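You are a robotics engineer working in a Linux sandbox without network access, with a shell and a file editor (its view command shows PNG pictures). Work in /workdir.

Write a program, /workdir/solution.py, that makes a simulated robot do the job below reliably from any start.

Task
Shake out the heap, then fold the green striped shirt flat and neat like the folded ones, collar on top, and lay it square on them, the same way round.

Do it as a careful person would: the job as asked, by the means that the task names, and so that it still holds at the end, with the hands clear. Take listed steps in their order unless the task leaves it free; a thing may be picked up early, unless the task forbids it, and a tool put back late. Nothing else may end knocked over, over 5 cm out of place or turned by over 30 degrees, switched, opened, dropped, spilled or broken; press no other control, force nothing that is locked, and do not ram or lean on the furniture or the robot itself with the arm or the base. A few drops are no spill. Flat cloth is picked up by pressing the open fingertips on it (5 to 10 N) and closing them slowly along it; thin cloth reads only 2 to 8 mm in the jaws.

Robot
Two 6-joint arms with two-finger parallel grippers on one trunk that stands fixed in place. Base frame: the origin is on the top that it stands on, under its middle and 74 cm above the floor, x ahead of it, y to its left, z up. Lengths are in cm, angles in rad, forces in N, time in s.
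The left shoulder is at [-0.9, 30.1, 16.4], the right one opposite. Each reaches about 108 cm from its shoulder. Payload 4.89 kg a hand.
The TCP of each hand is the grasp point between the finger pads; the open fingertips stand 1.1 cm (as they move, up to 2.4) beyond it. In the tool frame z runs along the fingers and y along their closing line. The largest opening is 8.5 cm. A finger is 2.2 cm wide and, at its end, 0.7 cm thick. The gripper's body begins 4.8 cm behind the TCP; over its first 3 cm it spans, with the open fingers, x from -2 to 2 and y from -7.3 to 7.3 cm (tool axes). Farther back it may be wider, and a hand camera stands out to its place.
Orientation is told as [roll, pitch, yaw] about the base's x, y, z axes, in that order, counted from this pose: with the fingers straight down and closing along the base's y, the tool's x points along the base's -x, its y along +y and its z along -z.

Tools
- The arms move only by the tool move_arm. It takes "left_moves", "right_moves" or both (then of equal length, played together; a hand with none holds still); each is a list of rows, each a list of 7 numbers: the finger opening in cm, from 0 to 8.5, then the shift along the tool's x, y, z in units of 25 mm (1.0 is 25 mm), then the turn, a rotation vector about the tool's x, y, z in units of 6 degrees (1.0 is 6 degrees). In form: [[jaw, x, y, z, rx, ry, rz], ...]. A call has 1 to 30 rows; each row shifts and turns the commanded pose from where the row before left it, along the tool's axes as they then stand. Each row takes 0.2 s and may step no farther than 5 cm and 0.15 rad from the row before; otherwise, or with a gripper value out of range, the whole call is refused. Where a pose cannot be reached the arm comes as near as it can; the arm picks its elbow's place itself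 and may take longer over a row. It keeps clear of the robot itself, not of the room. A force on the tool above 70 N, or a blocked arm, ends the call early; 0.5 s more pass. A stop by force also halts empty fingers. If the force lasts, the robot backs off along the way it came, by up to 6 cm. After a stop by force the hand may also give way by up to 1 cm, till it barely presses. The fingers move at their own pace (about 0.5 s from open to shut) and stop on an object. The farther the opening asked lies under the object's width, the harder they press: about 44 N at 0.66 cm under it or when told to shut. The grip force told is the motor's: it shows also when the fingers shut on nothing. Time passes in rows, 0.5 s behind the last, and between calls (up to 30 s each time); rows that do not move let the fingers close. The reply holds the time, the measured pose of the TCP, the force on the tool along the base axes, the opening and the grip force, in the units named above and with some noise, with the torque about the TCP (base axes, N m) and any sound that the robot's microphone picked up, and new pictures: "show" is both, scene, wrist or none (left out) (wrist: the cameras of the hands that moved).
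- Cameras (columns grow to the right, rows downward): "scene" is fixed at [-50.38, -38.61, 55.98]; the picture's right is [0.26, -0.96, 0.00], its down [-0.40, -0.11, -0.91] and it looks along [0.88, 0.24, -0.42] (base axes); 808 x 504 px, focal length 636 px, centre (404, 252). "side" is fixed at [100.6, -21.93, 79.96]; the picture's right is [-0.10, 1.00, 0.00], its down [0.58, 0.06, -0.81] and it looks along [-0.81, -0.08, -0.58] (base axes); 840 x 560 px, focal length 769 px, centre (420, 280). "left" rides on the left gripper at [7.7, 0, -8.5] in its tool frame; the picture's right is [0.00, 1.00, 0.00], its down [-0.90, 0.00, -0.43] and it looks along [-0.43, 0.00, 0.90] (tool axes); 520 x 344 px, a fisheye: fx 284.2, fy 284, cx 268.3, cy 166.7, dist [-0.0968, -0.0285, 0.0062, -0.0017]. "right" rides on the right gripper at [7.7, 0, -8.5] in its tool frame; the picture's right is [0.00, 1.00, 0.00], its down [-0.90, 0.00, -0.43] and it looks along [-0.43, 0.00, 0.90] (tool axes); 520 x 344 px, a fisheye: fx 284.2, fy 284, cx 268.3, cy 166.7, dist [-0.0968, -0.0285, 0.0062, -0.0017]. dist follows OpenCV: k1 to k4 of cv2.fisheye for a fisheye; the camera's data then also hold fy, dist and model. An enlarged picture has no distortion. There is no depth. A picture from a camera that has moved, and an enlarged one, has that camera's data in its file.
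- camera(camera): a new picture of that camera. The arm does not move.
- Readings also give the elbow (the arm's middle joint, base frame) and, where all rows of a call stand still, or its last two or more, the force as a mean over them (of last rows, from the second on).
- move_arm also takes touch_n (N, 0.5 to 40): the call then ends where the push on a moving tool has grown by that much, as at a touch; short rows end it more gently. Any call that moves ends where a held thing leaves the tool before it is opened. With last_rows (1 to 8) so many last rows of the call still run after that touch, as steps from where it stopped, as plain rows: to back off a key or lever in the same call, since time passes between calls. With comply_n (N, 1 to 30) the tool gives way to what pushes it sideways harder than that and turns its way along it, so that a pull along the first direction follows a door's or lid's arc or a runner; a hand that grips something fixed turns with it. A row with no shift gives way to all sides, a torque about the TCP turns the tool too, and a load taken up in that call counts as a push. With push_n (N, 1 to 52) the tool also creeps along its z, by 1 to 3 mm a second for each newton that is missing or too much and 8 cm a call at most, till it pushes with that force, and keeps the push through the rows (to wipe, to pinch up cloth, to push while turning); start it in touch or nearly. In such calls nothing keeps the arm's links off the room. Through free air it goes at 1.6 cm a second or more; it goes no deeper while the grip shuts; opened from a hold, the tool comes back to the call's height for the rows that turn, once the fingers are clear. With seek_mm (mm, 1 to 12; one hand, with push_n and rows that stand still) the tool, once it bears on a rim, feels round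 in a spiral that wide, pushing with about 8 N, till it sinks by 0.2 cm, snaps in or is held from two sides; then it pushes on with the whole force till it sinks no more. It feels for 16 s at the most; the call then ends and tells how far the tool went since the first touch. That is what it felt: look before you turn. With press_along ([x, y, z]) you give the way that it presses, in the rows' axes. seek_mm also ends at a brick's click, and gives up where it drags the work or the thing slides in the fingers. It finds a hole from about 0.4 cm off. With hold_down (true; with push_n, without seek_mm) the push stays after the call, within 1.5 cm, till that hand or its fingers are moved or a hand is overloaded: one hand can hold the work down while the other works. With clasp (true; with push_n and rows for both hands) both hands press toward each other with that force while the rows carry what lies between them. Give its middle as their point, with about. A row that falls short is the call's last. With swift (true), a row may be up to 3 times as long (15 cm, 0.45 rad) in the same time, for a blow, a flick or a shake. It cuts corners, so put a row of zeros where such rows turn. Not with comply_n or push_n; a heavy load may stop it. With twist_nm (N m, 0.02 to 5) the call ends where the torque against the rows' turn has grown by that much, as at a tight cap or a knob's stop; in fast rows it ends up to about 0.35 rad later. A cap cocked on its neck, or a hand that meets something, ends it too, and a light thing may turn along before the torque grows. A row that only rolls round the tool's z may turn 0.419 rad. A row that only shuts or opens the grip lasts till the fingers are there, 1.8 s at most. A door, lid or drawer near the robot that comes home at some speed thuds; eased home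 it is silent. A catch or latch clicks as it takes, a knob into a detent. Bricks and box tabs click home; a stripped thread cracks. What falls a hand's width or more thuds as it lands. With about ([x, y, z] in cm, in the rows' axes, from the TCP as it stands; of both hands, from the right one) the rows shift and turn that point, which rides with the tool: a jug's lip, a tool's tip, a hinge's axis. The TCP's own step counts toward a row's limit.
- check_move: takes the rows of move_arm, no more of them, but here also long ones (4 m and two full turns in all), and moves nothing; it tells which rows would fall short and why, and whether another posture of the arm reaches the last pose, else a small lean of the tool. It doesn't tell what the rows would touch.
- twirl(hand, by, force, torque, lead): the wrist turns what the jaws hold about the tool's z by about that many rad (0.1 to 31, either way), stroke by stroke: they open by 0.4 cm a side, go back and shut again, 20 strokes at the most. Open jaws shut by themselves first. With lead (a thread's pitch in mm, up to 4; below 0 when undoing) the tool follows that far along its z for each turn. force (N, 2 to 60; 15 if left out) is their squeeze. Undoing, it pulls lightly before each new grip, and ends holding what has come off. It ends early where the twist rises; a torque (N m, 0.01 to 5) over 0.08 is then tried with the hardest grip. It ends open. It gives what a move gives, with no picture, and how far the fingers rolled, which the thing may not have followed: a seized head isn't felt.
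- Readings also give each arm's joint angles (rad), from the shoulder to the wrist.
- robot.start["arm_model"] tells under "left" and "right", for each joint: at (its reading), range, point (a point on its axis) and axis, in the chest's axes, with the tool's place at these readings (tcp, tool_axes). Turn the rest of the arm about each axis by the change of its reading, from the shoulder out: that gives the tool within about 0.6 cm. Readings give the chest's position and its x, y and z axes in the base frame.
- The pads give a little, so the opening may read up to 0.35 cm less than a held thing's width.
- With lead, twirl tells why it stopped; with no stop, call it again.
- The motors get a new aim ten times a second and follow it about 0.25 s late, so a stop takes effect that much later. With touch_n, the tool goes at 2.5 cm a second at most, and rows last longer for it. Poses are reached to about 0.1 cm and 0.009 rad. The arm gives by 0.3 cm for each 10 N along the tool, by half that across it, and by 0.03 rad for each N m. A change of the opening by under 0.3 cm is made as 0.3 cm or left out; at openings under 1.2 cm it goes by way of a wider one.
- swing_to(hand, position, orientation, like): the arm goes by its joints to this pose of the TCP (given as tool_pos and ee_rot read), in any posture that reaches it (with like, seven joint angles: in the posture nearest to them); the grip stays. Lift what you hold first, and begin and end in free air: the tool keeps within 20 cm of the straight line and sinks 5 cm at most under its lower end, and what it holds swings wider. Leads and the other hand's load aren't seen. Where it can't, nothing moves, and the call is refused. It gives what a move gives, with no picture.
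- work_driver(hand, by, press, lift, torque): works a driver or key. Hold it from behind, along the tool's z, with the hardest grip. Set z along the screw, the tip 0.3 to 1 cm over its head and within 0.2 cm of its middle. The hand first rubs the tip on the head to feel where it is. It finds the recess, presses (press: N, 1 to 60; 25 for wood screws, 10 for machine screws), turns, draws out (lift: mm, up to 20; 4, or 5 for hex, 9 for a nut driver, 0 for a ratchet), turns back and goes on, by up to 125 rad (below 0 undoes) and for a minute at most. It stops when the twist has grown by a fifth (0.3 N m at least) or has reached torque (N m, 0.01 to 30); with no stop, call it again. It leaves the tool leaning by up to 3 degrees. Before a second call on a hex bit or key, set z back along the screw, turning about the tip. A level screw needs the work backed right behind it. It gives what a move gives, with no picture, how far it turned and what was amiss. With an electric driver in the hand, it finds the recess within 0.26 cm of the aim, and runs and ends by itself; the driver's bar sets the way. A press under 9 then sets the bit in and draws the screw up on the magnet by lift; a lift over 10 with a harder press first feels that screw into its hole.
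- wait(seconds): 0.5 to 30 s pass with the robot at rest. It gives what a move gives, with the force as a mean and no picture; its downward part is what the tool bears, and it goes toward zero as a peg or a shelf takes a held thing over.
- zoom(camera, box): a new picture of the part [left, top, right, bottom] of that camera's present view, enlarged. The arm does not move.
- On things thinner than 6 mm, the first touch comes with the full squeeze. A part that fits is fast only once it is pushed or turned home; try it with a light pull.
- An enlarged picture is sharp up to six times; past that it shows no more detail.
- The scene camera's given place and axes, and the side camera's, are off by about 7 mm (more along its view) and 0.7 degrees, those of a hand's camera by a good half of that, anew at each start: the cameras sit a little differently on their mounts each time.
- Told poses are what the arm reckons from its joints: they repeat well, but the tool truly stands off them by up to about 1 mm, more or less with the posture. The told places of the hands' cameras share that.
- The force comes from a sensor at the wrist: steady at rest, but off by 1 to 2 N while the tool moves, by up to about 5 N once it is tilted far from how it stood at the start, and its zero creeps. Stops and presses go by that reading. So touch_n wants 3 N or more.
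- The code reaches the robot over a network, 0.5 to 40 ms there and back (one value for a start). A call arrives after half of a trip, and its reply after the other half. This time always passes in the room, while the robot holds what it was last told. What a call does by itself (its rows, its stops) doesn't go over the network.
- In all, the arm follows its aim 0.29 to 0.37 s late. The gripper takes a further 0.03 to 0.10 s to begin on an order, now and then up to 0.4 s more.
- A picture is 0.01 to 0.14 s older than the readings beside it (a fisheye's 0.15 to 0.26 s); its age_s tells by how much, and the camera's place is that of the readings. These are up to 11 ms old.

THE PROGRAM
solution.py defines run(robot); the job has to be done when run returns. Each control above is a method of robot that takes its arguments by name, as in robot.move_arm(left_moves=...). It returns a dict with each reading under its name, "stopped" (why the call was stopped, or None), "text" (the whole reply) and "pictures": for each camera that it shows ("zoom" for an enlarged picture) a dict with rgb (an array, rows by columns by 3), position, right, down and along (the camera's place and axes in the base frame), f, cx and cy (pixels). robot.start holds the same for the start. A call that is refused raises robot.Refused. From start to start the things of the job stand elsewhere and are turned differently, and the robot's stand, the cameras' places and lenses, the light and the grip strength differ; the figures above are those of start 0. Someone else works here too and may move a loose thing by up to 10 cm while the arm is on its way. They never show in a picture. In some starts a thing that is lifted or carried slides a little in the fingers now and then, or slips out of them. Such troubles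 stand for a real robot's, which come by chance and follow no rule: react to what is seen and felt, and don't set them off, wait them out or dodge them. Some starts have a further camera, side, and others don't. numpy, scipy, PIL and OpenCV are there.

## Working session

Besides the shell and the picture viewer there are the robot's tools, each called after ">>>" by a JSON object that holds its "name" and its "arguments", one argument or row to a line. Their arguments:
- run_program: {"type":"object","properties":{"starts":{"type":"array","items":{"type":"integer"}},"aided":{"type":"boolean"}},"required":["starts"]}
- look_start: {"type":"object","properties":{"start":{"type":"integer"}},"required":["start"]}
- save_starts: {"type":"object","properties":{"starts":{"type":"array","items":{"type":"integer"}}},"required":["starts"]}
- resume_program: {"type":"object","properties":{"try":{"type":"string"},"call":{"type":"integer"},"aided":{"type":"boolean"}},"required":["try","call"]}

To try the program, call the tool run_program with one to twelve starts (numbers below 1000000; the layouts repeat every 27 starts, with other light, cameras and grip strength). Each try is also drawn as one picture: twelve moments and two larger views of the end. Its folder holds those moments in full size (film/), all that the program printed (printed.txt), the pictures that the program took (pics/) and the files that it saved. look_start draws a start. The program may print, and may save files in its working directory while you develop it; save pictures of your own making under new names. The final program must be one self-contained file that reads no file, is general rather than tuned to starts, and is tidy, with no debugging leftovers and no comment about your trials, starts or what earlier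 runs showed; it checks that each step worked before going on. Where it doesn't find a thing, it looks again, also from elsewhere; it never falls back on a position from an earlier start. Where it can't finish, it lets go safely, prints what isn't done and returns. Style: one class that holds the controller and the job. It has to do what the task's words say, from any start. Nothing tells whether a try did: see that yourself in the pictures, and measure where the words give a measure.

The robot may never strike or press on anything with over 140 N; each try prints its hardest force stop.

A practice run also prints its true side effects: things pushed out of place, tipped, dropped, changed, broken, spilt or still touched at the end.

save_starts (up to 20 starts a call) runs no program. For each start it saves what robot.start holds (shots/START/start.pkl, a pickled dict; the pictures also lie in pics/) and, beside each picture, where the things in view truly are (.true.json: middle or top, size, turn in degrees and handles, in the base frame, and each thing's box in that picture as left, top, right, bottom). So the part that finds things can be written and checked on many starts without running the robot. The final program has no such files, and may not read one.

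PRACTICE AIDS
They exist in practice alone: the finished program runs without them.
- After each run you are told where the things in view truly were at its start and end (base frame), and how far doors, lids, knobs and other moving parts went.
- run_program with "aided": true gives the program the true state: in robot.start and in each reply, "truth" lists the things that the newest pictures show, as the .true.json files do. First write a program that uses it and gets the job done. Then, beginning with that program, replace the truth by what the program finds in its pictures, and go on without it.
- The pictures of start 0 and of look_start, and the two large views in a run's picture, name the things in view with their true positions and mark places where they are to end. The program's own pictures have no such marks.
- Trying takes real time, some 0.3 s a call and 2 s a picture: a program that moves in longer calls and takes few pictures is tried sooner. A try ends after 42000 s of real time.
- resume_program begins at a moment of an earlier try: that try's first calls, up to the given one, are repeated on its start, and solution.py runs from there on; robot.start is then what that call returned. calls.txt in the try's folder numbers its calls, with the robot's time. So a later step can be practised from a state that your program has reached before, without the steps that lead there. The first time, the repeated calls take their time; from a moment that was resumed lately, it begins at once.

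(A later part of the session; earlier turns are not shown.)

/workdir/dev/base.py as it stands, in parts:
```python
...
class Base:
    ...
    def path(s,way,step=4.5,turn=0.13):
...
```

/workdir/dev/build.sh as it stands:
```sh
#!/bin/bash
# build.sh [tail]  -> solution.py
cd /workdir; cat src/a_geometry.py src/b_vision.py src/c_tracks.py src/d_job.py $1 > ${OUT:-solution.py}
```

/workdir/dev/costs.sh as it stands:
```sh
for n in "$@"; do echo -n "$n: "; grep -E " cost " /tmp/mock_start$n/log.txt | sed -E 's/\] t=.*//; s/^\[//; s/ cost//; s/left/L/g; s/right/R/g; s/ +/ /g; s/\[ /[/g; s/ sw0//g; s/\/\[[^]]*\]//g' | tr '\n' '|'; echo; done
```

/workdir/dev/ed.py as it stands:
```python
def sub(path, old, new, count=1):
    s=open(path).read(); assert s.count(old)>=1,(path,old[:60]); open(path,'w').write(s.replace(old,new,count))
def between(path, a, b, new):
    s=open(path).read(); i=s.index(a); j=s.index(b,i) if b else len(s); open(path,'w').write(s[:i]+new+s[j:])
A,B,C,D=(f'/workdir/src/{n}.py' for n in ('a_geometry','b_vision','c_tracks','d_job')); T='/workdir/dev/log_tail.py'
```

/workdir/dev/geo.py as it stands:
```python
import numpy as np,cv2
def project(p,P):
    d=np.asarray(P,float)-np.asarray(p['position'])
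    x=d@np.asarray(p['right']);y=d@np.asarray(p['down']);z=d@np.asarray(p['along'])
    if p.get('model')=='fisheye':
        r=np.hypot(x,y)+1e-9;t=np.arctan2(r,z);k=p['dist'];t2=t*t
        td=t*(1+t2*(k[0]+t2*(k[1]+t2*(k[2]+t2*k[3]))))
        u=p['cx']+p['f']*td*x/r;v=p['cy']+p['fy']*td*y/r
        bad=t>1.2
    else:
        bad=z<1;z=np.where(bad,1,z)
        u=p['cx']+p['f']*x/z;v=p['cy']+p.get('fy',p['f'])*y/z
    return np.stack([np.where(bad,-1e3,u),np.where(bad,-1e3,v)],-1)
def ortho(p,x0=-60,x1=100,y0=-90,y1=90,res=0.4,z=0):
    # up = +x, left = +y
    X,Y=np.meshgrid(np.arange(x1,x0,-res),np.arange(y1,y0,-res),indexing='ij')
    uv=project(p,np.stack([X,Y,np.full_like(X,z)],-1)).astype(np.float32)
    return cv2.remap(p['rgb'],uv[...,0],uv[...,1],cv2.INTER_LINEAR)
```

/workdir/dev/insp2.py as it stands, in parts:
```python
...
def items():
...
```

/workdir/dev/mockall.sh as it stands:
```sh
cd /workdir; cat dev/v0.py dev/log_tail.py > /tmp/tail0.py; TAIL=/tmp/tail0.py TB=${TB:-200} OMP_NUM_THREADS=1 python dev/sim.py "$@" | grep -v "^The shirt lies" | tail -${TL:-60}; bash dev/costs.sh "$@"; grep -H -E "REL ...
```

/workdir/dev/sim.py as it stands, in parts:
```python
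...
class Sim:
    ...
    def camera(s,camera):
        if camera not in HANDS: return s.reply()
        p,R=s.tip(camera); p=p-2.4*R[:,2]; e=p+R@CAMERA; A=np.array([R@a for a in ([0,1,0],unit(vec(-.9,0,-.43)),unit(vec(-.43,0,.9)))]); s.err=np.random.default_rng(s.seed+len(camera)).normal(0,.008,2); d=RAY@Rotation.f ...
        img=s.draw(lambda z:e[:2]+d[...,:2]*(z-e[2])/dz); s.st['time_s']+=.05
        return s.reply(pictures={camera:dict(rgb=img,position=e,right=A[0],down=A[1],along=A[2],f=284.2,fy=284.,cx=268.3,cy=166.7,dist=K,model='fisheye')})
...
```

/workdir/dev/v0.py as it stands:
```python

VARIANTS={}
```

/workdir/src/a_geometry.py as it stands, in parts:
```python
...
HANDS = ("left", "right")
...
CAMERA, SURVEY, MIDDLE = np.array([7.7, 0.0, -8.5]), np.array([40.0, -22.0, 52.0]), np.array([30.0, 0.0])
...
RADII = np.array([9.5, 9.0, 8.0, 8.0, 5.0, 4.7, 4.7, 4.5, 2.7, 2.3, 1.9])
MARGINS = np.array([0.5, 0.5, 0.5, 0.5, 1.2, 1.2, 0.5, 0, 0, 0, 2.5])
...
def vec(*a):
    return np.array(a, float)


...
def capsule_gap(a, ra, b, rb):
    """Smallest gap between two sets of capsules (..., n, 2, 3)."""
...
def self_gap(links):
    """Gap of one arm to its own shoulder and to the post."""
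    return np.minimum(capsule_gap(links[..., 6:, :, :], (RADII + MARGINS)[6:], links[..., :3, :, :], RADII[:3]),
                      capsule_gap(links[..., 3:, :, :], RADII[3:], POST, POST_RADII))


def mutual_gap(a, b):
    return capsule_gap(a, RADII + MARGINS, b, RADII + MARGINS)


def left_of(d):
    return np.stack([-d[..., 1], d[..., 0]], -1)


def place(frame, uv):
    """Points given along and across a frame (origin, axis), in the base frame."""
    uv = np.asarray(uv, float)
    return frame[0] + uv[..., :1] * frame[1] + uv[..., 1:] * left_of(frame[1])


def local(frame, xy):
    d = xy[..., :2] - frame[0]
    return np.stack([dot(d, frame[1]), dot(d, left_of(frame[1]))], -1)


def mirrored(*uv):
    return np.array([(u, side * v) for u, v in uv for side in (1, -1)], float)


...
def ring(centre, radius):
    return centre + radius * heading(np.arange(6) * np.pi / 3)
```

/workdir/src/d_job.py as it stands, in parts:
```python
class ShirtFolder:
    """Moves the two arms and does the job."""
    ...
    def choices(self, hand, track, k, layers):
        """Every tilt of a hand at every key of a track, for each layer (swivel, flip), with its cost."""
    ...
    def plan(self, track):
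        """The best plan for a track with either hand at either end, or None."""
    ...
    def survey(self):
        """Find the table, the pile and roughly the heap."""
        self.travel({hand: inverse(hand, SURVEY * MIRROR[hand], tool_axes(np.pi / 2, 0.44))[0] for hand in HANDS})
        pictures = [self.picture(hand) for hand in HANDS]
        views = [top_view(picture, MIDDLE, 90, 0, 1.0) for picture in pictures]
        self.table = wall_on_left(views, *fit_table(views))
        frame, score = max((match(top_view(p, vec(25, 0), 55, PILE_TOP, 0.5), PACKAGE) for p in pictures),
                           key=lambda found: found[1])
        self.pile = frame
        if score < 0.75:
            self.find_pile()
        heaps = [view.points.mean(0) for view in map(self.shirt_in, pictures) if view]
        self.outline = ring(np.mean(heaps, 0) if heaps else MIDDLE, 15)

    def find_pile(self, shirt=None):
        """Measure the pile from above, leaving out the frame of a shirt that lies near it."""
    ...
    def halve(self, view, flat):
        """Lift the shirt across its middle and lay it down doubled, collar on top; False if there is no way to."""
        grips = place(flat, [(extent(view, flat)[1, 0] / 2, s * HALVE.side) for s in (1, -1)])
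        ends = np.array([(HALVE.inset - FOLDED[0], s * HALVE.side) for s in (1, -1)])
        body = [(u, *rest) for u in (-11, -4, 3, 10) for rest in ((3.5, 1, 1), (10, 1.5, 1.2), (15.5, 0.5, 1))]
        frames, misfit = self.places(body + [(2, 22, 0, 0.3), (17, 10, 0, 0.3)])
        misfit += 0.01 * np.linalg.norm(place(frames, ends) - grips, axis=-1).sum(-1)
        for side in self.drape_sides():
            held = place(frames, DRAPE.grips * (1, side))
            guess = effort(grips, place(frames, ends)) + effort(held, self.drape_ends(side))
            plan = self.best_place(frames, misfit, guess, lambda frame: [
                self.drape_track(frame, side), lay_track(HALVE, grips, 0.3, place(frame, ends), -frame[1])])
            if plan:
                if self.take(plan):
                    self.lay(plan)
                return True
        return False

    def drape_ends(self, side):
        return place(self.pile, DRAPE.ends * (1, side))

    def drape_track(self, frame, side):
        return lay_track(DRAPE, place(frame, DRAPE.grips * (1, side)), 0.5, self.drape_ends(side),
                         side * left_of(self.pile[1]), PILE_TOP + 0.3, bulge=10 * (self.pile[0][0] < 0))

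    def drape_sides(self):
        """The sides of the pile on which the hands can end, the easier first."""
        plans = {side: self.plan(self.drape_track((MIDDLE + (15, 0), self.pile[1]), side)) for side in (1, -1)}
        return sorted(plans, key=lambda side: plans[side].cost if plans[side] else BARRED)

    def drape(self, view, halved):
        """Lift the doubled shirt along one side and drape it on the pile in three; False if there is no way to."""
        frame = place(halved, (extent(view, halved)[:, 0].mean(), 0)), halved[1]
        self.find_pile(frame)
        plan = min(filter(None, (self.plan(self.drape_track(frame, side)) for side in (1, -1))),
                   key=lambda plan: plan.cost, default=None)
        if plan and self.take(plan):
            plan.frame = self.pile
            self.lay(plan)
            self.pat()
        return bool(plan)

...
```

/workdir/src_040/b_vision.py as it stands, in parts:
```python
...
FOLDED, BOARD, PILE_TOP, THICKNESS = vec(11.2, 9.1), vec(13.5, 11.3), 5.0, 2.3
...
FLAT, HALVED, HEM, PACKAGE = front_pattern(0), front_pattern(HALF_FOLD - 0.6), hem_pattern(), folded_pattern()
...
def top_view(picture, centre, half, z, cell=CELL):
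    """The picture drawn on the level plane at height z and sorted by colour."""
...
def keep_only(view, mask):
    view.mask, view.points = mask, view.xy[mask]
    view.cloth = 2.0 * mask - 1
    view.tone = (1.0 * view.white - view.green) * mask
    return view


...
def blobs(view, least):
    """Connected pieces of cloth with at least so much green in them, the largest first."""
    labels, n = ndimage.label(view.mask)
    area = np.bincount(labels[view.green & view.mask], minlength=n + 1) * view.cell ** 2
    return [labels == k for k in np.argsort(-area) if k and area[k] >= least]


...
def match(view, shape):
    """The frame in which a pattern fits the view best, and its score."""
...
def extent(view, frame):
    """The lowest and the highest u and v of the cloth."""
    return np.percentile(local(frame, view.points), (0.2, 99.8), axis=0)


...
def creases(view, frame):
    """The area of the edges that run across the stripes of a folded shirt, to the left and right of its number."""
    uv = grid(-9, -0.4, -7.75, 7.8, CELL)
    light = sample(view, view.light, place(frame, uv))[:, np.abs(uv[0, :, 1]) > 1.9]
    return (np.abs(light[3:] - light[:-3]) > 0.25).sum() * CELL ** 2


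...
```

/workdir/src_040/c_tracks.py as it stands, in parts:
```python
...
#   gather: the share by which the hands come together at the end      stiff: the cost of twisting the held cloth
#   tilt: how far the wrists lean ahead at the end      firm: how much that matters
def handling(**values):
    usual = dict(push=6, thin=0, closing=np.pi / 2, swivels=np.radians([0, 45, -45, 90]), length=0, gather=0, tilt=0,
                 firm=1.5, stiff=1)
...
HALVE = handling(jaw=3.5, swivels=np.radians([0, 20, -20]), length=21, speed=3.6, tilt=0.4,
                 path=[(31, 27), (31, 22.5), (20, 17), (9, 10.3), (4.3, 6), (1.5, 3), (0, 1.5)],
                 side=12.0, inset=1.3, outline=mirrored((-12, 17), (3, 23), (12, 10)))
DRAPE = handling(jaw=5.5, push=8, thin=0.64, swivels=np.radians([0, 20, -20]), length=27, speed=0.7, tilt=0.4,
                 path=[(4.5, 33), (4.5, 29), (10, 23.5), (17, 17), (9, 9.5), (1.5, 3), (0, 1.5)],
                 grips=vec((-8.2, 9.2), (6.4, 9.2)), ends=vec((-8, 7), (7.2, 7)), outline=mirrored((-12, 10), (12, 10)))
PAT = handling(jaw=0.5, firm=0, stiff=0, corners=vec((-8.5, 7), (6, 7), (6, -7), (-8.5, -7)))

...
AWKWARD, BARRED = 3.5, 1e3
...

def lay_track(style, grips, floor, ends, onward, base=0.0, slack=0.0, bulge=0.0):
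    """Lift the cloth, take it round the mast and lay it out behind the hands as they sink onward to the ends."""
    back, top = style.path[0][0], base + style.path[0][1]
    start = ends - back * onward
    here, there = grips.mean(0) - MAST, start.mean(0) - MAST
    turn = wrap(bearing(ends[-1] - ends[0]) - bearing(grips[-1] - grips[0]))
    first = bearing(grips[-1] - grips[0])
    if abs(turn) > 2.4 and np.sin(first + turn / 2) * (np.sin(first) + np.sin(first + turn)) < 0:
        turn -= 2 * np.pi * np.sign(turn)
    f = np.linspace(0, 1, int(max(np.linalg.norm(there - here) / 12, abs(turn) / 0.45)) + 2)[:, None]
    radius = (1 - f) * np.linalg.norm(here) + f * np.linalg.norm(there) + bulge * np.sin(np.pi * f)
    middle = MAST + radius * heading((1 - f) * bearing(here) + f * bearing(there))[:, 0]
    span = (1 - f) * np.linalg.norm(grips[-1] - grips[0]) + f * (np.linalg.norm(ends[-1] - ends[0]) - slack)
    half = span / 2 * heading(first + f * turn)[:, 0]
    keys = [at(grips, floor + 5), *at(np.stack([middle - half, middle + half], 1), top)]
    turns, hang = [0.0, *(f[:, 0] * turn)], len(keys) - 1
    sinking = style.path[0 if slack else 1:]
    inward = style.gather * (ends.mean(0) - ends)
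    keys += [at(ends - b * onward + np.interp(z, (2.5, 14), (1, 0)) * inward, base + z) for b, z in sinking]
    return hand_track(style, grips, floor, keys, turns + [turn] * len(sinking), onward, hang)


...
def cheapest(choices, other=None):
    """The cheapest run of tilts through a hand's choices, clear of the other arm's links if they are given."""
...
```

```bash
cd /workdir; pkill -f dev/sim.py; diff -r src src_040; cat > /tmp/dbg.py <<'E'
import sys,pickle,os; sys.path.insert(0,'/workdir/dev'); sys.argv=['x']
exec(open('/workdir/dev/sim.py').read().split("if __name__")[0])
m=Sim(3); s=ShirtFolder(m)
pk=pickle.load(open('/tmp/mock_start3/03_spread.pkl','rb'))
s.table,s.pile=pk['table'],pk['pile']
layers=np.array([(sw,fl) for sw in DRAPE.swivels for fl in (1,-1)])
for pile in (pk['pile'],m.pile):
  s.pile=pile
  for side in (1,-1):
    t=s.drape_track((vec(45,-5),s.pile[1]),side)
    print('side',side,t.points[-9:].round().astype(int).tolist())
    for hands in (HANDS,HANDS[::-1]):
        ws=[]
        for k,h in enumerate(hands):
            c=s.choices(h,t,k,layers)
            w=c and cheapest(c); ws.append(w)
            print('  ',h,k,None if not c else (round(w.cost,1),(c.cost<BARRED).sum((0,2)).tolist()))
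        if all(ws): print('   mutual',mutual_gap(ws[0].links,ws[1].links).round(1))
E
python /tmp/dbg.py
```

```text
diff -r src/a_geometry.py src_040/a_geometry.py
30,31d29
< # How far the axes of the capsules, from the elbow to the knuckles, keep from the table and from the pile.
< OFF_TABLE, OFF_PILE = np.array([9, 5.5, 5, 5, 4.5, 2.3, 1.5]), np.array([10, 7, 6.5, 6.5, 5, 2.7, 2])
diff -r src/d_job.py src_040/d_job.py
101,105c101
<         gaps = [ends[..., 2] - OFF_TABLE[:, None]]
<         if self.pile:
<             spots = np.linspace(ends[..., 0, :], ends[..., 1, :], 7, axis=-2)
<             to_pile = np.maximum(outside(self.pile, BOARD, spots), spots[..., 2] - PILE_TOP - 0.5)
<             gaps.append(to_pile - OFF_PILE[:, None])
---
>         gaps = [ends[..., 2] - self.ground(ends) - vec(7, 4.5, 4, 4, 4, 2.3, 1.5)[:, None]]
114c110
<         return np.min([self_gap(links), 40 * (q[..., 1] + 0.5), *(gap.min((-1, -2)) for gap in gaps)], 0), links
---
>         return np.min([self_gap(links), np.min(gaps, (0, -1, -2)), 40 * (q[..., 1] + 0.5)], 0), links
566d561
<         misfit += 1.5 * excess(5.5 - outside(self.pile, BOARD, place(frames, middle))).sum(-1)
side 1 [[[29, 24, 38], [23, 11, 38]], [[19, 26, 38], [12, 12, 38]], [[19, 26, 34], [12, 12, 34]], [[14, 28, 29], [7, 14, 29]], [[8, 31, 22], [1, 17, 22]], [[15, 28, 15], [8, 14, 15]], [[22, 24, 8], [15, 11, 8]], [[23, 24, 7], [16, 10, 7]], [[23, 24, 15], [16, 10, 15]]]
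   left 0 (np.float64(1009.8), [26, 26, 240, 226, 204, 176, 204, 230, 195, 159, 136, 129, 84, 0, 89, 168, 178, 170])
   right 1 (np.float64(0.1), [30, 30, 330, 330, 330, 325, 318, 297, 270, 262, 242, 257, 228, 170, 205, 218, 209, 260])
   mutual [-1.4 -1.4 -1.4 -1.4 -1.4 -1.4 -1.4 -1.3 -1.2 -2.5 -1.2 -1.2  0.7 14.9
  0.7 -0.6 -0.6 -0.6]
   right 0 (np.float64(0.1), [30, 30, 301, 297, 275, 226, 217, 194, 178, 173, 183, 194, 187, 171, 196, 215, 206, 223])
   left 1 (np.float64(0.4), [30, 30, 290, 270, 236, 198, 236, 282, 304, 229, 177, 169, 142, 114, 143, 185, 188, 218])
   mutual [ -9.5  -9.5  -9.5  -9.5  -9.5  -9.5  -8.5  -7.7  -7.2  -7.1 -10.   -9.9
 -10.6 -11.   -9.2  -9.8  -9.9  -9.9]
side -1 [[[24, 25, 38], [18, 11, 38]], [[14, 28, 38], [8, 14, 38]], [[14, 28, 34], [8, 14, 34]], [[19, 25, 29], [13, 12, 29]], [[26, 22, 22], [19, 9, 22]], [[18, 26, 15], [12, 12, 15]], [[12, 29, 8], [5, 15, 8]], [[10, 30, 7], [4, 16, 7]], [[10, 30, 15], [4, 16, 15]]]
   left 0 (np.float64(4.5), [30, 30, 294, 312, 312, 308, 215, 160, 108, 100, 127, 179, 119, 69, 22, 11])
   right 1 (np.float64(0.1), [27, 27, 287, 301, 273, 249, 289, 261, 215, 229, 261, 278, 232, 151, 129, 170])
   mutual [-2.6 -2.6 -2.6 -2.6 -2.6 -2.6 -2.4 -2.2 -1.  -5.2 -6.2 -6.5 -4.7 -5.5
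 -4.9 -8.9]
   right 0 (np.float64(0.1), [25, 25, 267, 273, 262, 222, 184, 152, 138, 144, 174, 202, 178, 134, 123, 148])
   left 1 (np.float64(0.7), [30, 30, 317, 339, 339, 303, 289, 205, 154, 146, 171, 237, 180, 119, 95, 118])
   mutual [ -8.2  -8.2  -8.2  -8.2  -8.2  -8.2  -7.6  -7.1 -10.8 -10.7 -10.4  -9.9
 -11.4 -10.9 -11.3 -11.3]
side 1 [[[30, 23, 38], [23, 10, 38]], [[20, 24, 38], [13, 11, 38]], [[20, 24, 34], [13, 11, 34]], [[15, 27, 29], [8, 13, 29]], [[9, 30, 22], [2, 16, 22]], [[16, 26, 15], [9, 13, 15]], [[23, 23, 8], [16, 9, 8]], [[24, 22, 7], [17, 9, 7]], [[24, 22, 15], [17, 9, 15]]]
   left 0 (np.float64(1.9), [26, 26, 240, 226, 204, 176, 236, 209, 176, 149, 139, 104, 43, 101, 178, 189, 192])
   right 1 (np.float64(0.1), [30, 30, 330, 330, 330, 325, 303, 273, 267, 238, 265, 236, 175, 222, 224, 207, 263])
   mutual [-2.6 -2.6 -2.6 -2.6 -2.6 -2.6 -2.5 -2.3 -0.9  1.6  1.6 -0.8 -6.1 -1.5
 -1.6 -1.6 -1.6]
   right 0 (np.float64(0.1), [30, 30, 301, 297, 275, 228, 194, 183, 175, 186, 197, 203, 173, 200, 218, 214, 245])
   left 1 (np.float64(0.3), [30, 30, 290, 270, 236, 198, 284, 312, 245, 190, 184, 148, 108, 157, 195, 196, 234])
   mutual [ -9.5  -9.5  -9.5  -9.5  -9.5  -9.5  -7.7  -7.2  -7.2 -10.   -9.9 -10.6
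 -10.7  -9.3  -9.9  -9.9  -9.9]
side -1 [[[25, 24, 38], [18, 10, 38]], [[15, 27, 38], [9, 13, 38]], [[15, 27, 34], [9, 13, 34]], [[20, 24, 29], [14, 11, 29]], [[27, 21, 22], [20, 7, 22]], [[19, 25, 15], [13, 11, 15]], [[13, 28, 8], [6, 14, 8]], [[11, 29, 7], [5, 15, 7]], [[11, 29, 15], [5, 15, 15]]]
   left 0 (np.float64(2.9), [30, 30, 294, 312, 312, 308, 219, 169, 114, 108, 141, 189, 139, 93, 76, 54])
   right 1 (np.float64(0.3), [27, 27, 287, 303, 273, 249, 275, 267, 226, 242, 267, 280, 247, 164, 132, 183])
   mutual [-2.6 -2.6 -2.6 -2.6 -2.6 -2.6 -2.4 -1.  -0.9 -0.9 -1.  -1.5 -4.7 -5.3
 -5.6 -4.6]
   right 0 (np.float64(0.1), [25, 25, 267, 273, 262, 222, 185, 156, 142, 152, 180, 208, 187, 148, 120, 147])
   left 1 (np.float64(0.6), [30, 30, 317, 339, 339, 303, 293, 219, 158, 156, 186, 250, 185, 126, 103, 131])
   mutual [ -8.2  -8.2  -8.2  -8.2  -8.2  -8.2  -7.7  -7.2 -10.7 -10.7 -10.4  -9.9
 -11.2 -10.4 -10.8 -10.8]
```

```bash
cd /workdir; cat > dev/margin.py <<'E'
import sys,pickle,os; sys.path.insert(0,'/workdir/dev'); args=sys.argv[1:]
exec(open('/workdir/dev/sim.py').read().split("if __name__")[0])
def one(n):
    m=Sim(n); s=ShirtFolder(m); fr,half=m.table
    ax=fr[1] if half[0]>half[1] else left_of(fr[1]); ax=ax*np.sign(left_of(ax)@m.wall); s.table=(fr[0],ax),np.sort(half)[::-1]
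    out=[]
    for d in [np.zeros(2),*ring(np.zeros(2),1.5)]:
        s.pile=m.pile[0]+d,m.pile[1]; row=[]
        for side in (1,-1):
            t=s.drape_track((vec(45,0),s.pile[1]),side); k=t.hang
            keep=np.r_[k-1,k-1,k-1,k-1,k-1:len(t.points)]
            for name in ('points','azimuth','wrist','weight'): setattr(t,name,getattr(t,name)[keep])
            t.points[:4,:,0]+=vec(12,12,8,4)[:,None]
            p=s.plan(t); row.append(f'{p.cost:4.1f}' if p else '  --')
        out.append('/'.join(row))
    return f'{n:2d} {m.pile[0].round()} '+' | '.join(out)
import multiprocessing as mp
for t in mp.Pool(2).imap(one,[int(a) for a in args]): print(t,flush=True)
E
OMP_NUM_THREADS=1 timeout 560 python dev/margin.py $(seq 0 26)
```

```text
 0 [40. 13.]  2.5/ 3.1 |  2.5/ 3.1 |  2.5/ 3.1 |  2.4/ 3.5 |  2.6/ 3.4 |  2.8/ 3.1 |  2.6/ 3.1
 1 [14. 20.]   --/ 7.2 |  5.2/ 7.0 |   --/11.7 |   --/  -- |   --/ 7.9 |  5.0/ 6.8 |  4.6/ 6.8
 2 [ 22. -19.]  1.5/  -- |  1.6/ 9.0 |  1.4/ 6.2 |  1.5/  -- |  1.9/  -- |  2.2/  -- |  1.9/  --
 3 [14. 18.]  3.9/ 6.8 |  3.7/ 5.9 |   --/ 6.3 |   --/  -- |   --/ 8.0 |  3.9/ 8.9 |  3.5/ 6.0
 4 [19. 20.]  2.5/ 4.8 |  2.1/ 4.3 |  2.9/ 5.5 |   --/ 6.4 |  3.6/ 5.2 |  2.2/ 4.7 |  2.1/ 4.1
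 5 [19. 20.]  2.8/ 9.4 |  2.5/ 6.8 |  2.8/  -- |  3.4/11.9 |  3.2/13.3 |  2.6/ 6.5 |  2.3/ 6.2
 6 [32. 24.]  2.7/ 6.0 |  3.1/ 6.0 |  4.8/ 6.6 |  5.1/ 5.1 |  4.7/ 6.0 |  2.7/ 5.3 |  2.8/ 6.5
 7 [43.  9.]  1.6/ 2.8 |  1.7/ 2.8 |  1.5/ 2.8 |  1.4/ 2.8 |  1.4/ 2.8 |  1.6/ 2.8 |  1.6/ 2.8
 8 [14. 18.]  2.9/ 6.3 |  2.8/ 5.1 |  4.9/ 6.4 |   --/ 8.9 |  5.8/ 7.1 |  2.5/ 5.4 |  2.4/ 6.8
 9 [13. 19.]   --/ 7.2 |  4.8/ 6.4 |   --/11.3 |   --/  -- |   --/ 7.9 |  3.5/ 7.2 |  3.0/ 6.0
10 [24. 13.]  1.5/ 3.3 |  1.3/ 2.5 |  1.4/ 3.2 |  1.5/ 3.3 |  1.4/ 3.6 |  1.3/ 3.1 |  1.4/ 2.8
11 [30. 28.]  3.7/ 6.6 |  4.5/ 8.0 |  5.1/ 6.6 |  3.6/ 6.5 |  3.1/ 6.4 |  3.3/ 6.1 |  3.6/ 5.7
12 [19. 19.]  3.1/ 7.9 |  4.5/ 7.2 |  3.5/ 8.5 |  6.0/  -- |  5.9/ 8.6 |  4.1/ 7.3 |  3.8/ 6.9
13 [ 22. -19.]  1.7/  -- |  1.6/ 9.2 |  1.4/ 6.1 |  1.7/  -- |  2.1/  -- |  2.2/  -- |  1.9/  --
14 [18. 14.]  1.5/ 4.6 |  2.2/ 4.1 |  1.9/ 4.7 |  2.2/ 3.8 |  1.7/ 4.7 |  1.2/ 4.2 |  1.3/ 3.7
15 [25.  5.]  2.1/ 3.6 |  3.0/ 3.8 |  2.8/ 3.9 |  2.3/ 3.7 |  2.0/ 3.2 |  1.9/ 3.1 |  2.1/ 3.6
16 [21.  9.]  1.6/ 2.4 |  1.8/ 2.1 |  1.9/ 2.6 |  1.7/ 2.6 |  1.6/ 6.7 |  1.5/ 2.8 |  1.6/ 2.0
17 [ 25. -20.]  1.8/ 9.4 |  1.9/ 7.6 |  1.6/ 7.2 |  1.5/ 7.6 |  1.7/15.8 |  1.9/11.0 |  2.2/ 9.5
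18 [-11.  23.]   --/  -- |   --/  -- |   --/  -- |   --/  -- |   --/  -- |   --/  -- |   --/  --
19 [22. 18.]  3.2/ 5.7 |  3.2/ 6.1 |  3.1/ 7.2 |  3.3/ 8.1 |  3.2/ 8.4 |  3.1/ 5.3 |  2.2/ 5.7
20 [-9. 22.]   --/  -- |   --/  -- |   --/  -- |   --/  -- |   --/  -- |   --/  -- |   --/  --
21 [22. 18.]  3.2/ 7.1 |  3.2/ 6.1 |  3.3/ 7.3 |  3.3/ 8.8 |  3.3/ 6.3 |  3.1/ 5.3 |  2.3/ 5.9
22 [18. 17.]  2.6/ 4.7 |  1.7/ 4.7 |  2.2/ 4.7 |  2.3/ 4.9 |  2.5/ 5.5 |  1.9/ 5.1 |  2.1/ 4.6
23 [29. 24.]  2.9/ 6.4 |  3.0/ 5.5 |  3.4/ 6.0 |  3.0/ 5.8 |  3.5/ 6.6 |  3.0/ 5.8 |  2.6/ 4.8
24 [23. 21.]  5.5/ 6.4 |  3.4/ 7.8 |  6.2/ 9.7 |  6.1/ 8.6 |  5.9/ 6.7 |  5.6/ 6.8 |  4.1/ 5.8
25 [17. 13.]  1.3/ 3.6 |  1.4/ 3.3 |  1.8/ 5.2 |  1.5/ 4.7 |  1.4/ 4.2 |  1.0/ 3.7 |  1.1/ 5.8
26 [30. 25.]  2.0/ 5.8 |  3.0/ 6.0 |  3.2/ 5.7 |  3.7/ 5.2 |  2.8/ 7.2 |  2.5/ 9.1 |  2.5/ 5.0
```

```bash
cd /workdir; python - <<'E'
exec(open('dev/ed.py').read())
sub(A,'''    return np.minimum(capsule_gap(links[..., 6:, :, :], (RADII + MARGINS)[6:], links[..., :3, :, :], RADII[:3]),
''','''    return np.minimum(capsule_gap(links[..., 6:, :, :], (RADII + MARGINS / 3)[6:], links[..., :3, :, :], RADII[:3]),
''')
E
OMP_NUM_THREADS=1 timeout 560 python dev/margin.py 1 3 4 8 9 2 5 12; grep -rn "check_move" --include=*.py -l . | head; grep -n "MARGINS" src_026/a_geometry.py
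```

```text
 1 [14. 20.]   --/ 7.1 |  5.2/ 7.0 |   --/11.7 |   --/  -- |   --/15.5 |  4.7/ 6.7 |  4.4/ 6.8
 3 [14. 18.]  2.8/ 6.2 |  2.4/ 5.6 |  3.8/ 6.0 |  4.1/ 7.7 |  3.9/ 6.6 |  2.6/ 5.5 |  2.3/ 6.2
 4 [19. 20.]  2.3/ 4.7 |  2.1/ 4.3 |  2.7/ 5.5 |  4.0/ 6.0 |  2.5/ 5.0 |  2.0/ 4.7 |  1.9/ 4.1
 8 [14. 18.]  2.6/ 6.1 |  2.6/ 5.1 |  3.1/ 6.4 |  3.1/ 9.0 |  2.6/ 6.8 |  2.2/ 4.9 |  2.0/ 6.8
 9 [13. 19.]  4.8/ 6.9 |  4.6/ 6.4 |   --/11.3 |   --/ 8.1 |   --/ 7.5 |  3.0/ 7.1 |  2.8/ 6.0
 2 [ 22. -19.]  1.5/  -- |  1.6/ 9.0 |  1.4/ 6.2 |  1.5/  -- |  1.9/  -- |  2.2/  -- |  1.9/  --
 5 [19. 20.]  2.8/ 9.4 |  2.5/ 6.8 |  2.8/  -- |  3.4/11.9 |  3.2/13.3 |  2.6/ 6.5 |  2.3/ 6.2
12 [19. 19.]  3.1/ 7.9 |  4.5/ 7.2 |  3.5/ 8.5 |  5.9/  -- |  5.9/ 8.6 |  4.1/ 7.3 |  3.8/ 6.9
./dev/mock.py
./runs/005_start4/solution.py
./runs/005_start1/solution.py
./runs/005_start7/solution.py
./runs/005_start9/solution.py
./runs/005_start6/solution.py
./runs/005_start8/solution.py
./runs/009_start1/solution.py
./runs/009_start15/solution.py
./runs/005_start5/solution.py
29:MARGINS = np.array([0.5, 0.5, 0.5, 0.5, 1.2, 1.2, 0.5, 0, 0, 0, 2.5])
146:    return np.minimum(capsule_gap(links[..., 6:, :, :], (RADII + MARGINS)[6:], links[..., :3, :, :], RADII[:3]),
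151:    return capsule_gap(a, RADII + MARGINS, b, RADII + MARGINS)
```

```bash
cd /workdir; cat > /tmp/dbg.py <<'E'
import sys,pickle,os,glob; sys.path.insert(0,'/workdir/dev'); sys.argv=['x']
exec(open('/workdir/dev/sim.py').read().split("if __name__")[0])
for n in (21,19,22,23):
    f=sorted(glob.glob(f'/tmp/mock_start{n}/*drape.pkl'))[0]; pk=pickle.load(open(f,'rb')); pile=pk['pile']
    view=top_view(pk['fish'],pile[0],32,PILE_TOP+THICKNESS); keep_only(view,np.any(blobs(view,50),0))
    frame,score=match(view,PACKAGE); u,v=local(frame,view.points).T
    print(f,np.round(pk['fish']['position']),pile[0].round(1),round(score,3),np.ptp(extent(view,pile),axis=0)-2*FOLDED,np.percentile(v[u>0],(.2,99.8)).mean(),creases(view,frame))
E
python /tmp/dbg.py
```

```text
/tmp/mock_start21/06_drape.pkl [22. 18. 58.] [22.1 18.4] 0.981 [-0.14562457  0.32134841] -0.03254166361751576 2.5625
/tmp/mock_start19/07_drape.pkl [22. 18. 58.] [21.7 18.1] 0.983 [-0.2543505   0.29779339] 0.02679068840592791 0.0
/tmp/mock_start22/06_drape.pkl [18. 17. 48.] [17.6 16.8] 0.985 [-0.21795413  0.3350289 ] 0.0028280755998215668 0.0
/tmp/mock_start23/06_drape.pkl [29. 24. 48.] [28.8 23.7] 0.983 [-0.19200654  0.34116964] 0.014285527954580601 1.5625
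```

```bash
cd /workdir; python - <<'E'
exec(open('dev/ed.py').read())
sub(D,'''        frame, score = max((match(top_view(p, vec(25, 0), 55, PILE_TOP, 0.5), PACKAGE) for p in pictures),
                           key=lambda found: found[1])
        self.pile = frame
        if score < 0.75:
            self.find_pile()
''','''        self.pile = max((match(top_view(p, vec(25, 0), 55, PILE_TOP, 0.5), PACKAGE) for p in pictures),
                        key=lambda found: found[1])[0]
        self.find_pile()
''')
sub(C,'''def lay_track(style, grips, floor, ends, onward, base=0.0, slack=0.0, bulge=0.0):
''','''def lay_track(style, grips, floor, ends, onward, base=0.0, slack=0.0, bulge=0.0, swing=np.inf):
''')
sub(C,'''    sinking = style.path[0 if slack else 1:]
''','''    sinking = [(min(b, swing), z) for b, z in style.path[0 if slack else 1:]]
''')
sub(C,'''                 grips=vec((-8.2, 9.2), (6.4, 9.2)), ends=vec((-8, 7), (7.2, 7)), outline=mirrored((-12, 10), (12, 10)))
''','''                 grips=vec((-8.2, 9.2), (6.4, 9.2)), ends=vec((-8, 7), (7.2, 7)), swings=(17, 14.5),
                 outline=mirrored((-12, 10), (12, 10)))
''')
sub(C,'''#   tilt: how far the wrists lean ahead at the end      firm: how much that matters
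''','''#   tilt: how far the wrists lean ahead at the end      firm: how much that matters
#   swings: how far back the hands go on that path, with room and without
''')
sub(D,'''        for side in self.drape_sides():
''','''        for side, swing in self.drape_ways():
''')
sub(D,'''                self.drape_track(frame, side), lay_track(HALVE, grips, 0.3, place(frame, ends), -frame[1])])
''','''                self.drape_track(frame, side, swing), lay_track(HALVE, grips, 0.3, place(frame, ends), -frame[1])])
''')
between(D,'    def drape_track(','    def drape(self','''    def drape_track(self, frame, side, swing):
        return lay_track(DRAPE, place(frame, DRAPE.grips * (1, side)), 0.5, self.drape_ends(side),
                         side * left_of(self.pile[1]), PILE_TOP + 0.3, bulge=10 * (self.pile[0][0] < 0), swing=swing)

    def drape_plans(self, frame):
        """The plan for each way (side of the pile on which the hands end, swing) that has one, the best first."""
        plans = {way: self.plan(self.drape_track(frame, *way)) for way in itertools.product((1, -1), DRAPE.swings)}
        costs = {way: plan.cost + 3 * (DRAPE.swings[0] - way[1]) for way, plan in plans.items() if plan}
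        return {way: plans[way] for way in sorted(costs, key=costs.get)}

    def drape_ways(self):
        """The ways to drape that are worth preparing, the most promising first."""
        others = [(side, DRAPE.swings[0]) for side in (1, -1)]
        return list(dict.fromkeys([*self.drape_plans((MIDDLE + (15, 0), self.pile[1])), *others]))

''')
sub(D,'''        plan = min(filter(None, (self.plan(self.drape_track(frame, side)) for side in (1, -1))),
                   key=lambda plan: plan.cost, default=None)
''','''        plan = next(iter(self.drape_plans(frame).values()), None)
''')
s=open('dev/margin.py').read()
s=s.replace("for side in (1,-1):","for side,swing in ((1,17),(-1,17),(1,14.5)):").replace("s.pile[1]),side);","s.pile[1]),side,swing);")
open('dev/margin.py','w').write(s)
E
OMP_NUM_THREADS=1 timeout 560 python dev/margin.py 1 3 9 8
```

```text
 1 [14. 20.]   --/ 7.1/ 3.4 |  5.2/ 7.0/ 4.4 |   --/11.7/10.0 |   --/  --/ 8.1 |   --/15.5/ 3.6 |  4.7/ 6.7/ 2.5 |  4.4/ 6.8/ 2.5
 3 [14. 18.]  2.8/ 6.2/ 2.1 |  2.4/ 5.6/ 1.8 |  3.8/ 6.0/ 2.5 |  4.1/ 7.7/ 2.5 |  3.9/ 6.6/ 2.4 |  2.6/ 5.5/ 1.9 |  2.3/ 6.2/ 1.5
 9 [13. 19.]  4.8/ 6.9/ 2.7 |  4.6/ 6.4/ 2.6 |   --/11.3/ 7.6 |   --/ 8.1/ 6.9 |   --/ 7.5/ 2.8 |  3.0/ 7.1/ 2.2 |  2.8/ 6.0/ 2.6
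 8 [14. 18.]  2.6/ 6.1/ 1.8 |  2.6/ 5.1/ 1.9 |  3.1/ 6.4/ 2.6 |  3.1/ 9.0/ 2.4 |  2.6/ 6.8/ 1.9 |  2.2/ 4.9/ 1.5 |  2.0/ 6.8/ 1.7
```

```bash
cd /workdir; sed -i 's|img=s.draw(lambda z:e\[:2\]+d\[...,:2\]\*(z-e\[2\])/dz); s.st|img=cv2.GaussianBlur(s.draw(lambda z:e[:2]+d[...,:2]*(z-e[2])/dz),(0,0),.8); s.st|' dev/sim.py; grep -c GaussianBlur dev/sim.py; awk 'length>120{print FILENAME": "FNR}' src/*.py; bash dev/mockall.sh $(seq 0 26) > /tmp/mock.txt 2>&1; cut -c1-300 /tmp/mock.txt
```

```text
1
0 t=169 cpu=41  low(7.0, 37) pile(3.7, 37) drag [6. 9.] | half+ [38 44] 105 | flat+ [53 38] -45 | halved+ [41 39] -90 | pack [0.4 0.5] face 1 side 1
1 t=147 cpu=21  low(8.0, 12) pile(5.3, 13) half+ [ 29 -16] -120 | flat+ [ 35 -13] 150 | halved+ [ 41 -10] -165 | pack [ 0.4 -0.5] face 1 side -1
2 t=160 cpu=21  low(9.8, 43) pile(5.2, 24) drag [15. 12.] | half+ [38  8] -15 | flat+ [35 14] 75 | halved+ [38 11] -45 | pack [0.6 0.5] face 1 side 1
3 t=139 cpu=18  low(8.7, 29) pile(5.2, 17) half+ [ 29 -13] -135 | flat+ [ 32 -10] -135 | halved+ [ 35 -13] -135 | pack [0.6 0.4] face 1 side 1
4 t=130 cpu=16  low(8.5, 12) pile(5.2, 16) half+ [ 32 -16] -135 | flat+ [ 35 -13] -135 | halved+ [ 41 -13] -105 | pack [0.8 0.5] face 1 side 1
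5 t=151 cpu=44  low(8.9, 33) pile(5.4, 37) drag [9. 3.] | half+ [ 29 -13] -180 | flat+ [ 29 -25] -90 | halved+ [ 26 -10] -30 | pack [ 0.7 -0.5] face 1 side -1
6 t=144 cpu=21  low(9.1, 29) pile(5.4, 20) half+ [ 26 -22] -135 | flat+ [ 29 -16] -105 | halved+ [ 35 -10] 165 | pack [0.7 0.5] face 1 side 1
7 t=148 cpu=23  low(7.6, 20) pile(3.8, 16) drag [0. 9.] | half+ [41 47] 135 | flat+ [62 32] 135 | halved+ [50 38] 150 | pack [0.7 0.5] face 1 side 1
8 t=142 cpu=19  low(8.7, 30) pile(5.2, 18) half+ [ 29 -16] -120 | flat+ [ 32 -10] -135 | halved+ [ 35 -13] -135 | pack [0.7 0.4] face 1 side 1
9 t=143 cpu=24  low(8.0, 12) pile(5.2, 17) half+ [ 29 -16] -120 | flat+ [ 35 -13] 150 | halved+ [ 41 -10] -135 | pack [0.7 0.5] face 1 side 1
10 t=151 cpu=16  low(9.8, 36) pile(5.4, 29) half+ [ 38 -22] -150 | flat+ [ 41 -28] -120 | halved+ [ 44 -19] -105 | pack [0.8 0.5] face 1 side 1
11 t=137 cpu=20  low(8.7, 20) pile(5.2, 16) half+ [32 -4] 180 | flat+ [ 29 -11] 105 | halved+ [32 -7] 165 | pack [0.7 0.5] face 1 side 1
12 t=179 cpu=24  low(7.6, 21) pile(5.1, 21) drag [6. 6.] | half+ [ 26 -13] -180 | flat+ [ 26 -15] -90 | halved+ [ 29 -10] 165 | pack [0.7 0.5] face 1 side 1
13 t=173 cpu=22  low(9.8, 46) pile(5.2, 24) drag [12.  9.] | half+ [38  8] -15 | flat+ [41 17] 90 | halved+ [44  8] -15 | pack [0.7 0.5] face 1 side 1
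14 t=140 cpu=18  low(9.7, 12) pile(5.2, 13) half+ [ 35 -19] -135 | flat+ [ 41 -19] -150 | halved+ [ 44 -22] -105 | pack [0.6 0.5] face 1 side 1
15 t=142 cpu=18  low(9.8, 36) pile(5.7, 20) half+ [ 41 -28] -165 | flat+ [ 47 -31] -120 | halved+ [ 50 -28] -90 | pack [0.7 0.5] face 1 side 1
16 t=146 cpu=17  low(8.0, 13) pile(3.2, 13) half+ [ 38 -22] -135 | flat+ [ 47 -31] -120 | halved+ [ 44 -22] -105 | pack [0.6 0.5] face 1 side 1
17 t=170 cpu=25  low(9.8, 47) pile(5.4, 31) drag [24. 18.] | half+ [38 11] -30 | flat+ [41 20] 75 | halved+ [41 11] -45 | pack [0.7 0.5] face 1 side 1
18 t=158 cpu=25  low(8.7, 36) pile(9.0, 49) drag [ 9. -0.] | half+ [23 -4] 165 | flat+ [ 29 -10] -150 | halved+ [ 26 -10] -165 | pack [ 1.  -0.5] face 1 side -1
19 t=163 cpu=27  low(8.9, 42) pile(4.9, 16) drag [15.  6.] | half+ [ 29 -13] -180 | flat+ [ 29 -19] -90 | halved+ [ 29 -16] -165 | pack [0.7 0.5] face 1 side 1
20 t=145 cpu=23  low(8.7, 28) pile(6.9, 40) half+ [ 29 -10] -135 | flat+ [ 29 -10] -150 | halved+ [ 26 -10] -165 | pack [0.7 0.5] face 1 side 1
21 t=157 cpu=23  low(8.7, 30) pile(5.0, 21) half+ [ 26 -13] -180 | flat+ [ 29 -18] -90 | halved+ [ 29 -16] 165 | pack [ 0.7 -0.5] face 1 side -1
22 t=133 cpu=18  low(9.8, 35) pile(5.2, 16) half+ [ 32 -16] -135 | flat+ [ 35 -13] -135 | halved+ [ 41 -25] -105 | pack [0.7 0.5] face 1 side 1
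23 t=151 cpu=22  low(9.7, 12) pile(5.0, 20) half+ [ 26 -22] -135 | flat+ [ 32 -19] -90 | halved+ [ 29 -22] -75 | pack [0.4 0.5] face 1 side 1
24 t=163 cpu=33  low(8.7, 28) pile(5.9, 36) drag [9. 3.] | half+ [ 29 -16] 180 | flat+ [ 26 -14] 105 | halved+ [ 28 -10] -0 | pack [ 0.6 -0.5] face 1 side -1
25 t=139 cpu=16  low(6.7, 12) pile(5.2, 16) half+ [ 32 -16] -135 | flat+ [ 35 -13] -135 | halved+ [ 41 -13] -105 | pack [0.7 0.4] face 1 side 1
26 t=138 cpu=18  low(9.8, 36) pile(5.0, 21) half+ [29 -7] -165 | flat+ [ 32 -22] -90 | halved+ [ 29 -22] -75 | pack [0.7 0.5] face 1 side 1
0: drag 0.0 L [0 0]|shake 10.1 L [15 0] R sw-45 [21 21]|spread 5.3 L [-15 0] R [-15 0]|halve 5.5 L [0 0] R [0 0]|drape 2.5 L [15 0] R [-15 0]|patting [-8. 7.] 0.0|patting [6. 7.] 0.0|patting [6. -7.] 0.0|patting [-8. -7.] 0.0|
1: shake 2.3 L [15 0] R [0 0]|spread 0.6 R [0 0] L [0 0]|halve 0.9 R [0 0] L [0 0]|drape 5.3 R [15 0] L [-15 0]|patting [-8. 7.] 0.0|patting [6. 7.] 0.0|patting [6. -7.] 4.0|
2: drag 0.0 R [0 0]|shake 2.8 L [-15 0] R [-15 0]|spread 1.9 L [0 0] R [0 0]|halve 1.2 L [-15 0] R [0 0]|drape 2.0 L [15 0] R [0 0]|patting [-8. 7.] 0.0|patting [6. 7.] 0.0|patting [6. -7.] 0.1|patting [-2. -7.] 0.5|
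3: shake 1.1 L [15 0] R [0 0]|spread 1.4 R [0 0] L [0 0]|halve 1.6 R [0 0] L [0 0]|drape 2.9 L [15 0] R [0 0]|patting [-8. 7.] 0.5|patting [6. 7.] 0.0|patting [6. -7.] 2.4|patting [-2. -7.] 4.2|
4: shake 1.9 R [15 0] L [0 0]|spread 1.6 R [0 0] L [0 0]|halve 0.4 R [0 0] L [0 0]|drape 2.5 L [15 0] R [0 0]|patting [-8. 7.] 0.1|patting [6. 7.] 0.0|patting [6. -7.] 2.4|patting [-5. -7.] 4.3|
5: drag 0.0 L [0 0]|shake 2.6 L [15 0] R [0 0]|spread 3.0 R [0 0] L [0 0]|halve 4.7 L [15 0] R [30 0]|drape 8.5 L [0 0] R [-15 0]|patting [-9. 7.] 0.0|patting [6. 7.] 0.0|patting [-9. -7.] 0.6|
6: shake 2.3 L [15 0] R [0 0]|spread 4.2 R [0 0] L [0 0]|halve 1.9 R [0 0] L [0 0]|drape 3.5 R [15 0] L [0 0]|patting [-8. 7.] 0.0|patting [6. 7.] 0.0|patting [6. -7.] 0.0|patting [-8. -7.] 0.0|
7: drag 0.2 L [0 0]|shake 10.4 L [30 0] R [30 0]|spread 1.3 R [0 0] L [0 0]|halve 1.1 R [0 0] L [0 0]|drape 1.1 R [15 0] L [0 0]|patting [-9. 7.] 0.0|patting [6. 7.] 0.0|patting [6. -7.] 0.0|patting [-9. -7.] 0.0|
8: shake 2.1 L [15 0] R [0 0]|spread 1.3 R [0 0] L [0 0]|halve 1.6 R [0 0] L [0 0]|drape 2.8 L [15 0] R [0 0]|patting [-9. 7.] 0.3|patting [6. 7.] 0.0|patting [6. -7.] 2.7|patting [-5. -7.] 6.4|
9: shake 2.3 L [15 0] R [0 0]|spread 0.7 R [0 0] L [0 0]|halve 0.5 R [0 0] L [0 0]|drape 5.5 L sw-20 [14 5] R [0 0]|patting [-8. 7.] 0.2|patting [6. 7.] 0.0|patting [6. -7.] 3.9|
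10: shake 1.0 L [15 0] R [0 0]|spread 1.6 R [0 0] L [0 0]|halve 0.4 R [0 0] L [0 0]|drape 1.0 L [15 0] R [0 0]|patting [-9. 7.] 0.0|patting [6. 7.] 0.0|patting [6. -7.] 0.0|patting [-9. -7.] 0.0|
11: shake 2.4 L [0 0] R [-15 0]|spread 1.5 R [0 0] L [0 0]|halve 4.6 R sw20 [-14 5] L [0 0]|drape 3.7 R [15 0] L [0 0]|patting [-9. 7.] 0.0|patting [6. 7.] 0.1|patting [6. -7.] 0.1|patting [-8. -7.] 0.0|
12: drag 0.0 L [0 0]|shake 3.4 L [15 0] R [0 0]|spread 4.6 R [0 0] L [0 0]|halve 3.9 R [0 0] L [0 0]|drape 4.1 R [15 0] L [0 0]|patting [-8. 7.] 0.0|patting [6. 7.] 0.0|patting [2. -7.] 0.3|patting [-8. -7.] 0.0|
13: drag 0.0 R [0 0]|shake 3.1 L [-15 0] R [-15 0]|spread 2.0 L [15 0] R [0 0]|halve 1.0 L [0 0] R [0 0]|drape 2.2 L [15 0] R [0 0]|patting [-9. 7.] 0.0|patting [6. 7.] 0.0|patting [6. -7.] 0.0|patting [-2. -7.] 0.2|
14: shake 1.5 L [15 0] R [0 0]|spread 1.2 R [0 0] L [0 0]|halve 0.4 R [0 0] L [0 0]|drape 1.7 L [15 0] R [0 0]|patting [-8. 7.] 0.0|patting [6. 7.] 0.0|patting [6. -7.] 0.6|patting [-8. -7.] 0.3|
15: shake 0.9 L [15 0] R [0 0]|spread 1.4 R [0 0] L [0 0]|halve 0.4 R [0 0] L [0 0]|drape 1.4 L [15 0] R [0 0]|patting [-8. 7.] 0.0|patting [6. 7.] 0.0|patting [6. -7.] 0.0|patting [-8. -7.] 0.0|
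16: shake 2.0 L [15 0] R [0 0]|spread 1.3 R [0 0] L [0 0]|halve 0.4 R [0 0] L [0 0]|drape 1.0 L [15 0] R [0 0]|patting [-8. 7.] 0.0|patting [6. 7.] 0.0|patting [6. -7.] 0.1|patting [-8. -7.] 0.1|
17: drag 0.0 R [0 0]|shake 2.4 L [-15 0] R [-15 0]|spread 3.3 L [0 0] R sw-30 [0 0]|halve 1.3 L [-15 0] R [0 0]|drape 1.5 L [15 0] R [0 0]|patting [-8. 7.] 0.0|patting [6. 7.] 0.0|patting [6. -7.] 0.0|patting [-2. -7.] 0.2|
18: drag 0.0 L [0 0]|shake 1.4 L [15 0] R [0 0]|spread 2.0 R [0 0] L [0 0]|halve 2.6 R [0 0] L [0 0]|drape 9.6 R [15 0] L [0 0]|patting [-5. 7.] 4.4|patting [6. 7.] 0.6|patting [6. -7.] 0.3|patting [-9. -7.] 4.2|
19: drag 0.4 L [0 0]|shake 2.6 L [15 0] R [0 0]|spread 2.6 R [0 0] L [0 0]|halve 4.9 R sw20 [14 -5] L [0 0]|drape 6.0 R [30 0] L [0 0]|patting [-8. 7.] 0.0|patting [6. 7.] 0.0|patting [6. -7.] 0.5|patting [-9. -7.] 0.0|
20: shake 2.9 L [0 0] R [-15 0]|spread 1.8 R [0 0] L [0 0]|halve 2.6 R [0 0] L [0 0]|drape 8.9 R [30 0] L [0 0]|patting [-5. 7.] 4.1|patting [6. 7.] 0.4|patting [6. -7.] 0.3|patting [-8. -7.] 4.4|
21: shake 2.6 L [15 0] R [0 0]|spread 2.7 R [0 0] L [0 0]|halve 3.3 R [0 0] L [0 0]|drape 4.6 R [15 0] L [0 0]|patting [-8. 7.] 0.0|patting [6. 7.] 0.0|patting [6. -7.] 0.1|patting [-9. -7.] 0.0|
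22: shake 1.3 L [15 0] R [0 0]|spread 1.6 R [0 0] L [0 0]|halve 0.9 R [0 0] L [0 0]|drape 1.9 L [15 0] R [0 0]|patting [-9. 7.] 0.0|patting [6. 7.] 0.0|patting [6. -7.] 0.9|patting [-9. -7.] 4.0|
23: shake 2.3 L [15 0] R [0 0]|spread 1.4 R [0 0] L [0 0]|halve 3.4 R [0 0] L [0 0]|drape 3.1 L [15 0] R [0 0]|patting [-8. 7.] 0.0|patting [6. 7.] 0.0|patting [6. -7.] 0.2|patting [-9. -7.] 0.0|
24: drag 0.0 L [0 0]|shake 3.0 L [15 0] R [0 0]|spread 2.9 R [0 0] L [0 0]|halve 3.0 L [0 0] R [0 0]|drape 8.7 L [15 0] R [0 0]|patting [-9. 7.] 0.0|patting [6. 7.] 0.0|patting [1. -7.] 0.7|patting [-9. -7.] 0.0|
25: shake 2.0 R [15 0] L [0 0]|spread 1.8 R [0 0] L [0 0]|halve 0.4 R [0 0] L [0 0]|drape 1.3 L [15 0] R [0 0]|patting [-8. 7.] 0.0|patting [6. 7.] 0.0|patting [6. -7.] 0.2|patting [-9. -7.] 2.4|
26: shake 3.0 L [15 0] R [15 0]|spread 1.7 R [0 0] L [0 0]|halve 3.0 R [0 0] L [0 0]|drape 1.4 L [15 0] R [0 0]|patting [-8. 7.] 0.0|patting [6. 7.] 0.0|patting [6. -7.] 0.2|patting [-9. -7.] 0.0|
```

```bash
cd /workdir; bash dev/build.sh; python -m pyflakes solution.py 2>/dev/null; python -c "import solution" && wc -l solution.py; cp solution.py /tmp/final.py; rm -rf src_041; cp -r src src_041
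```

```text
1253 solution.py
```

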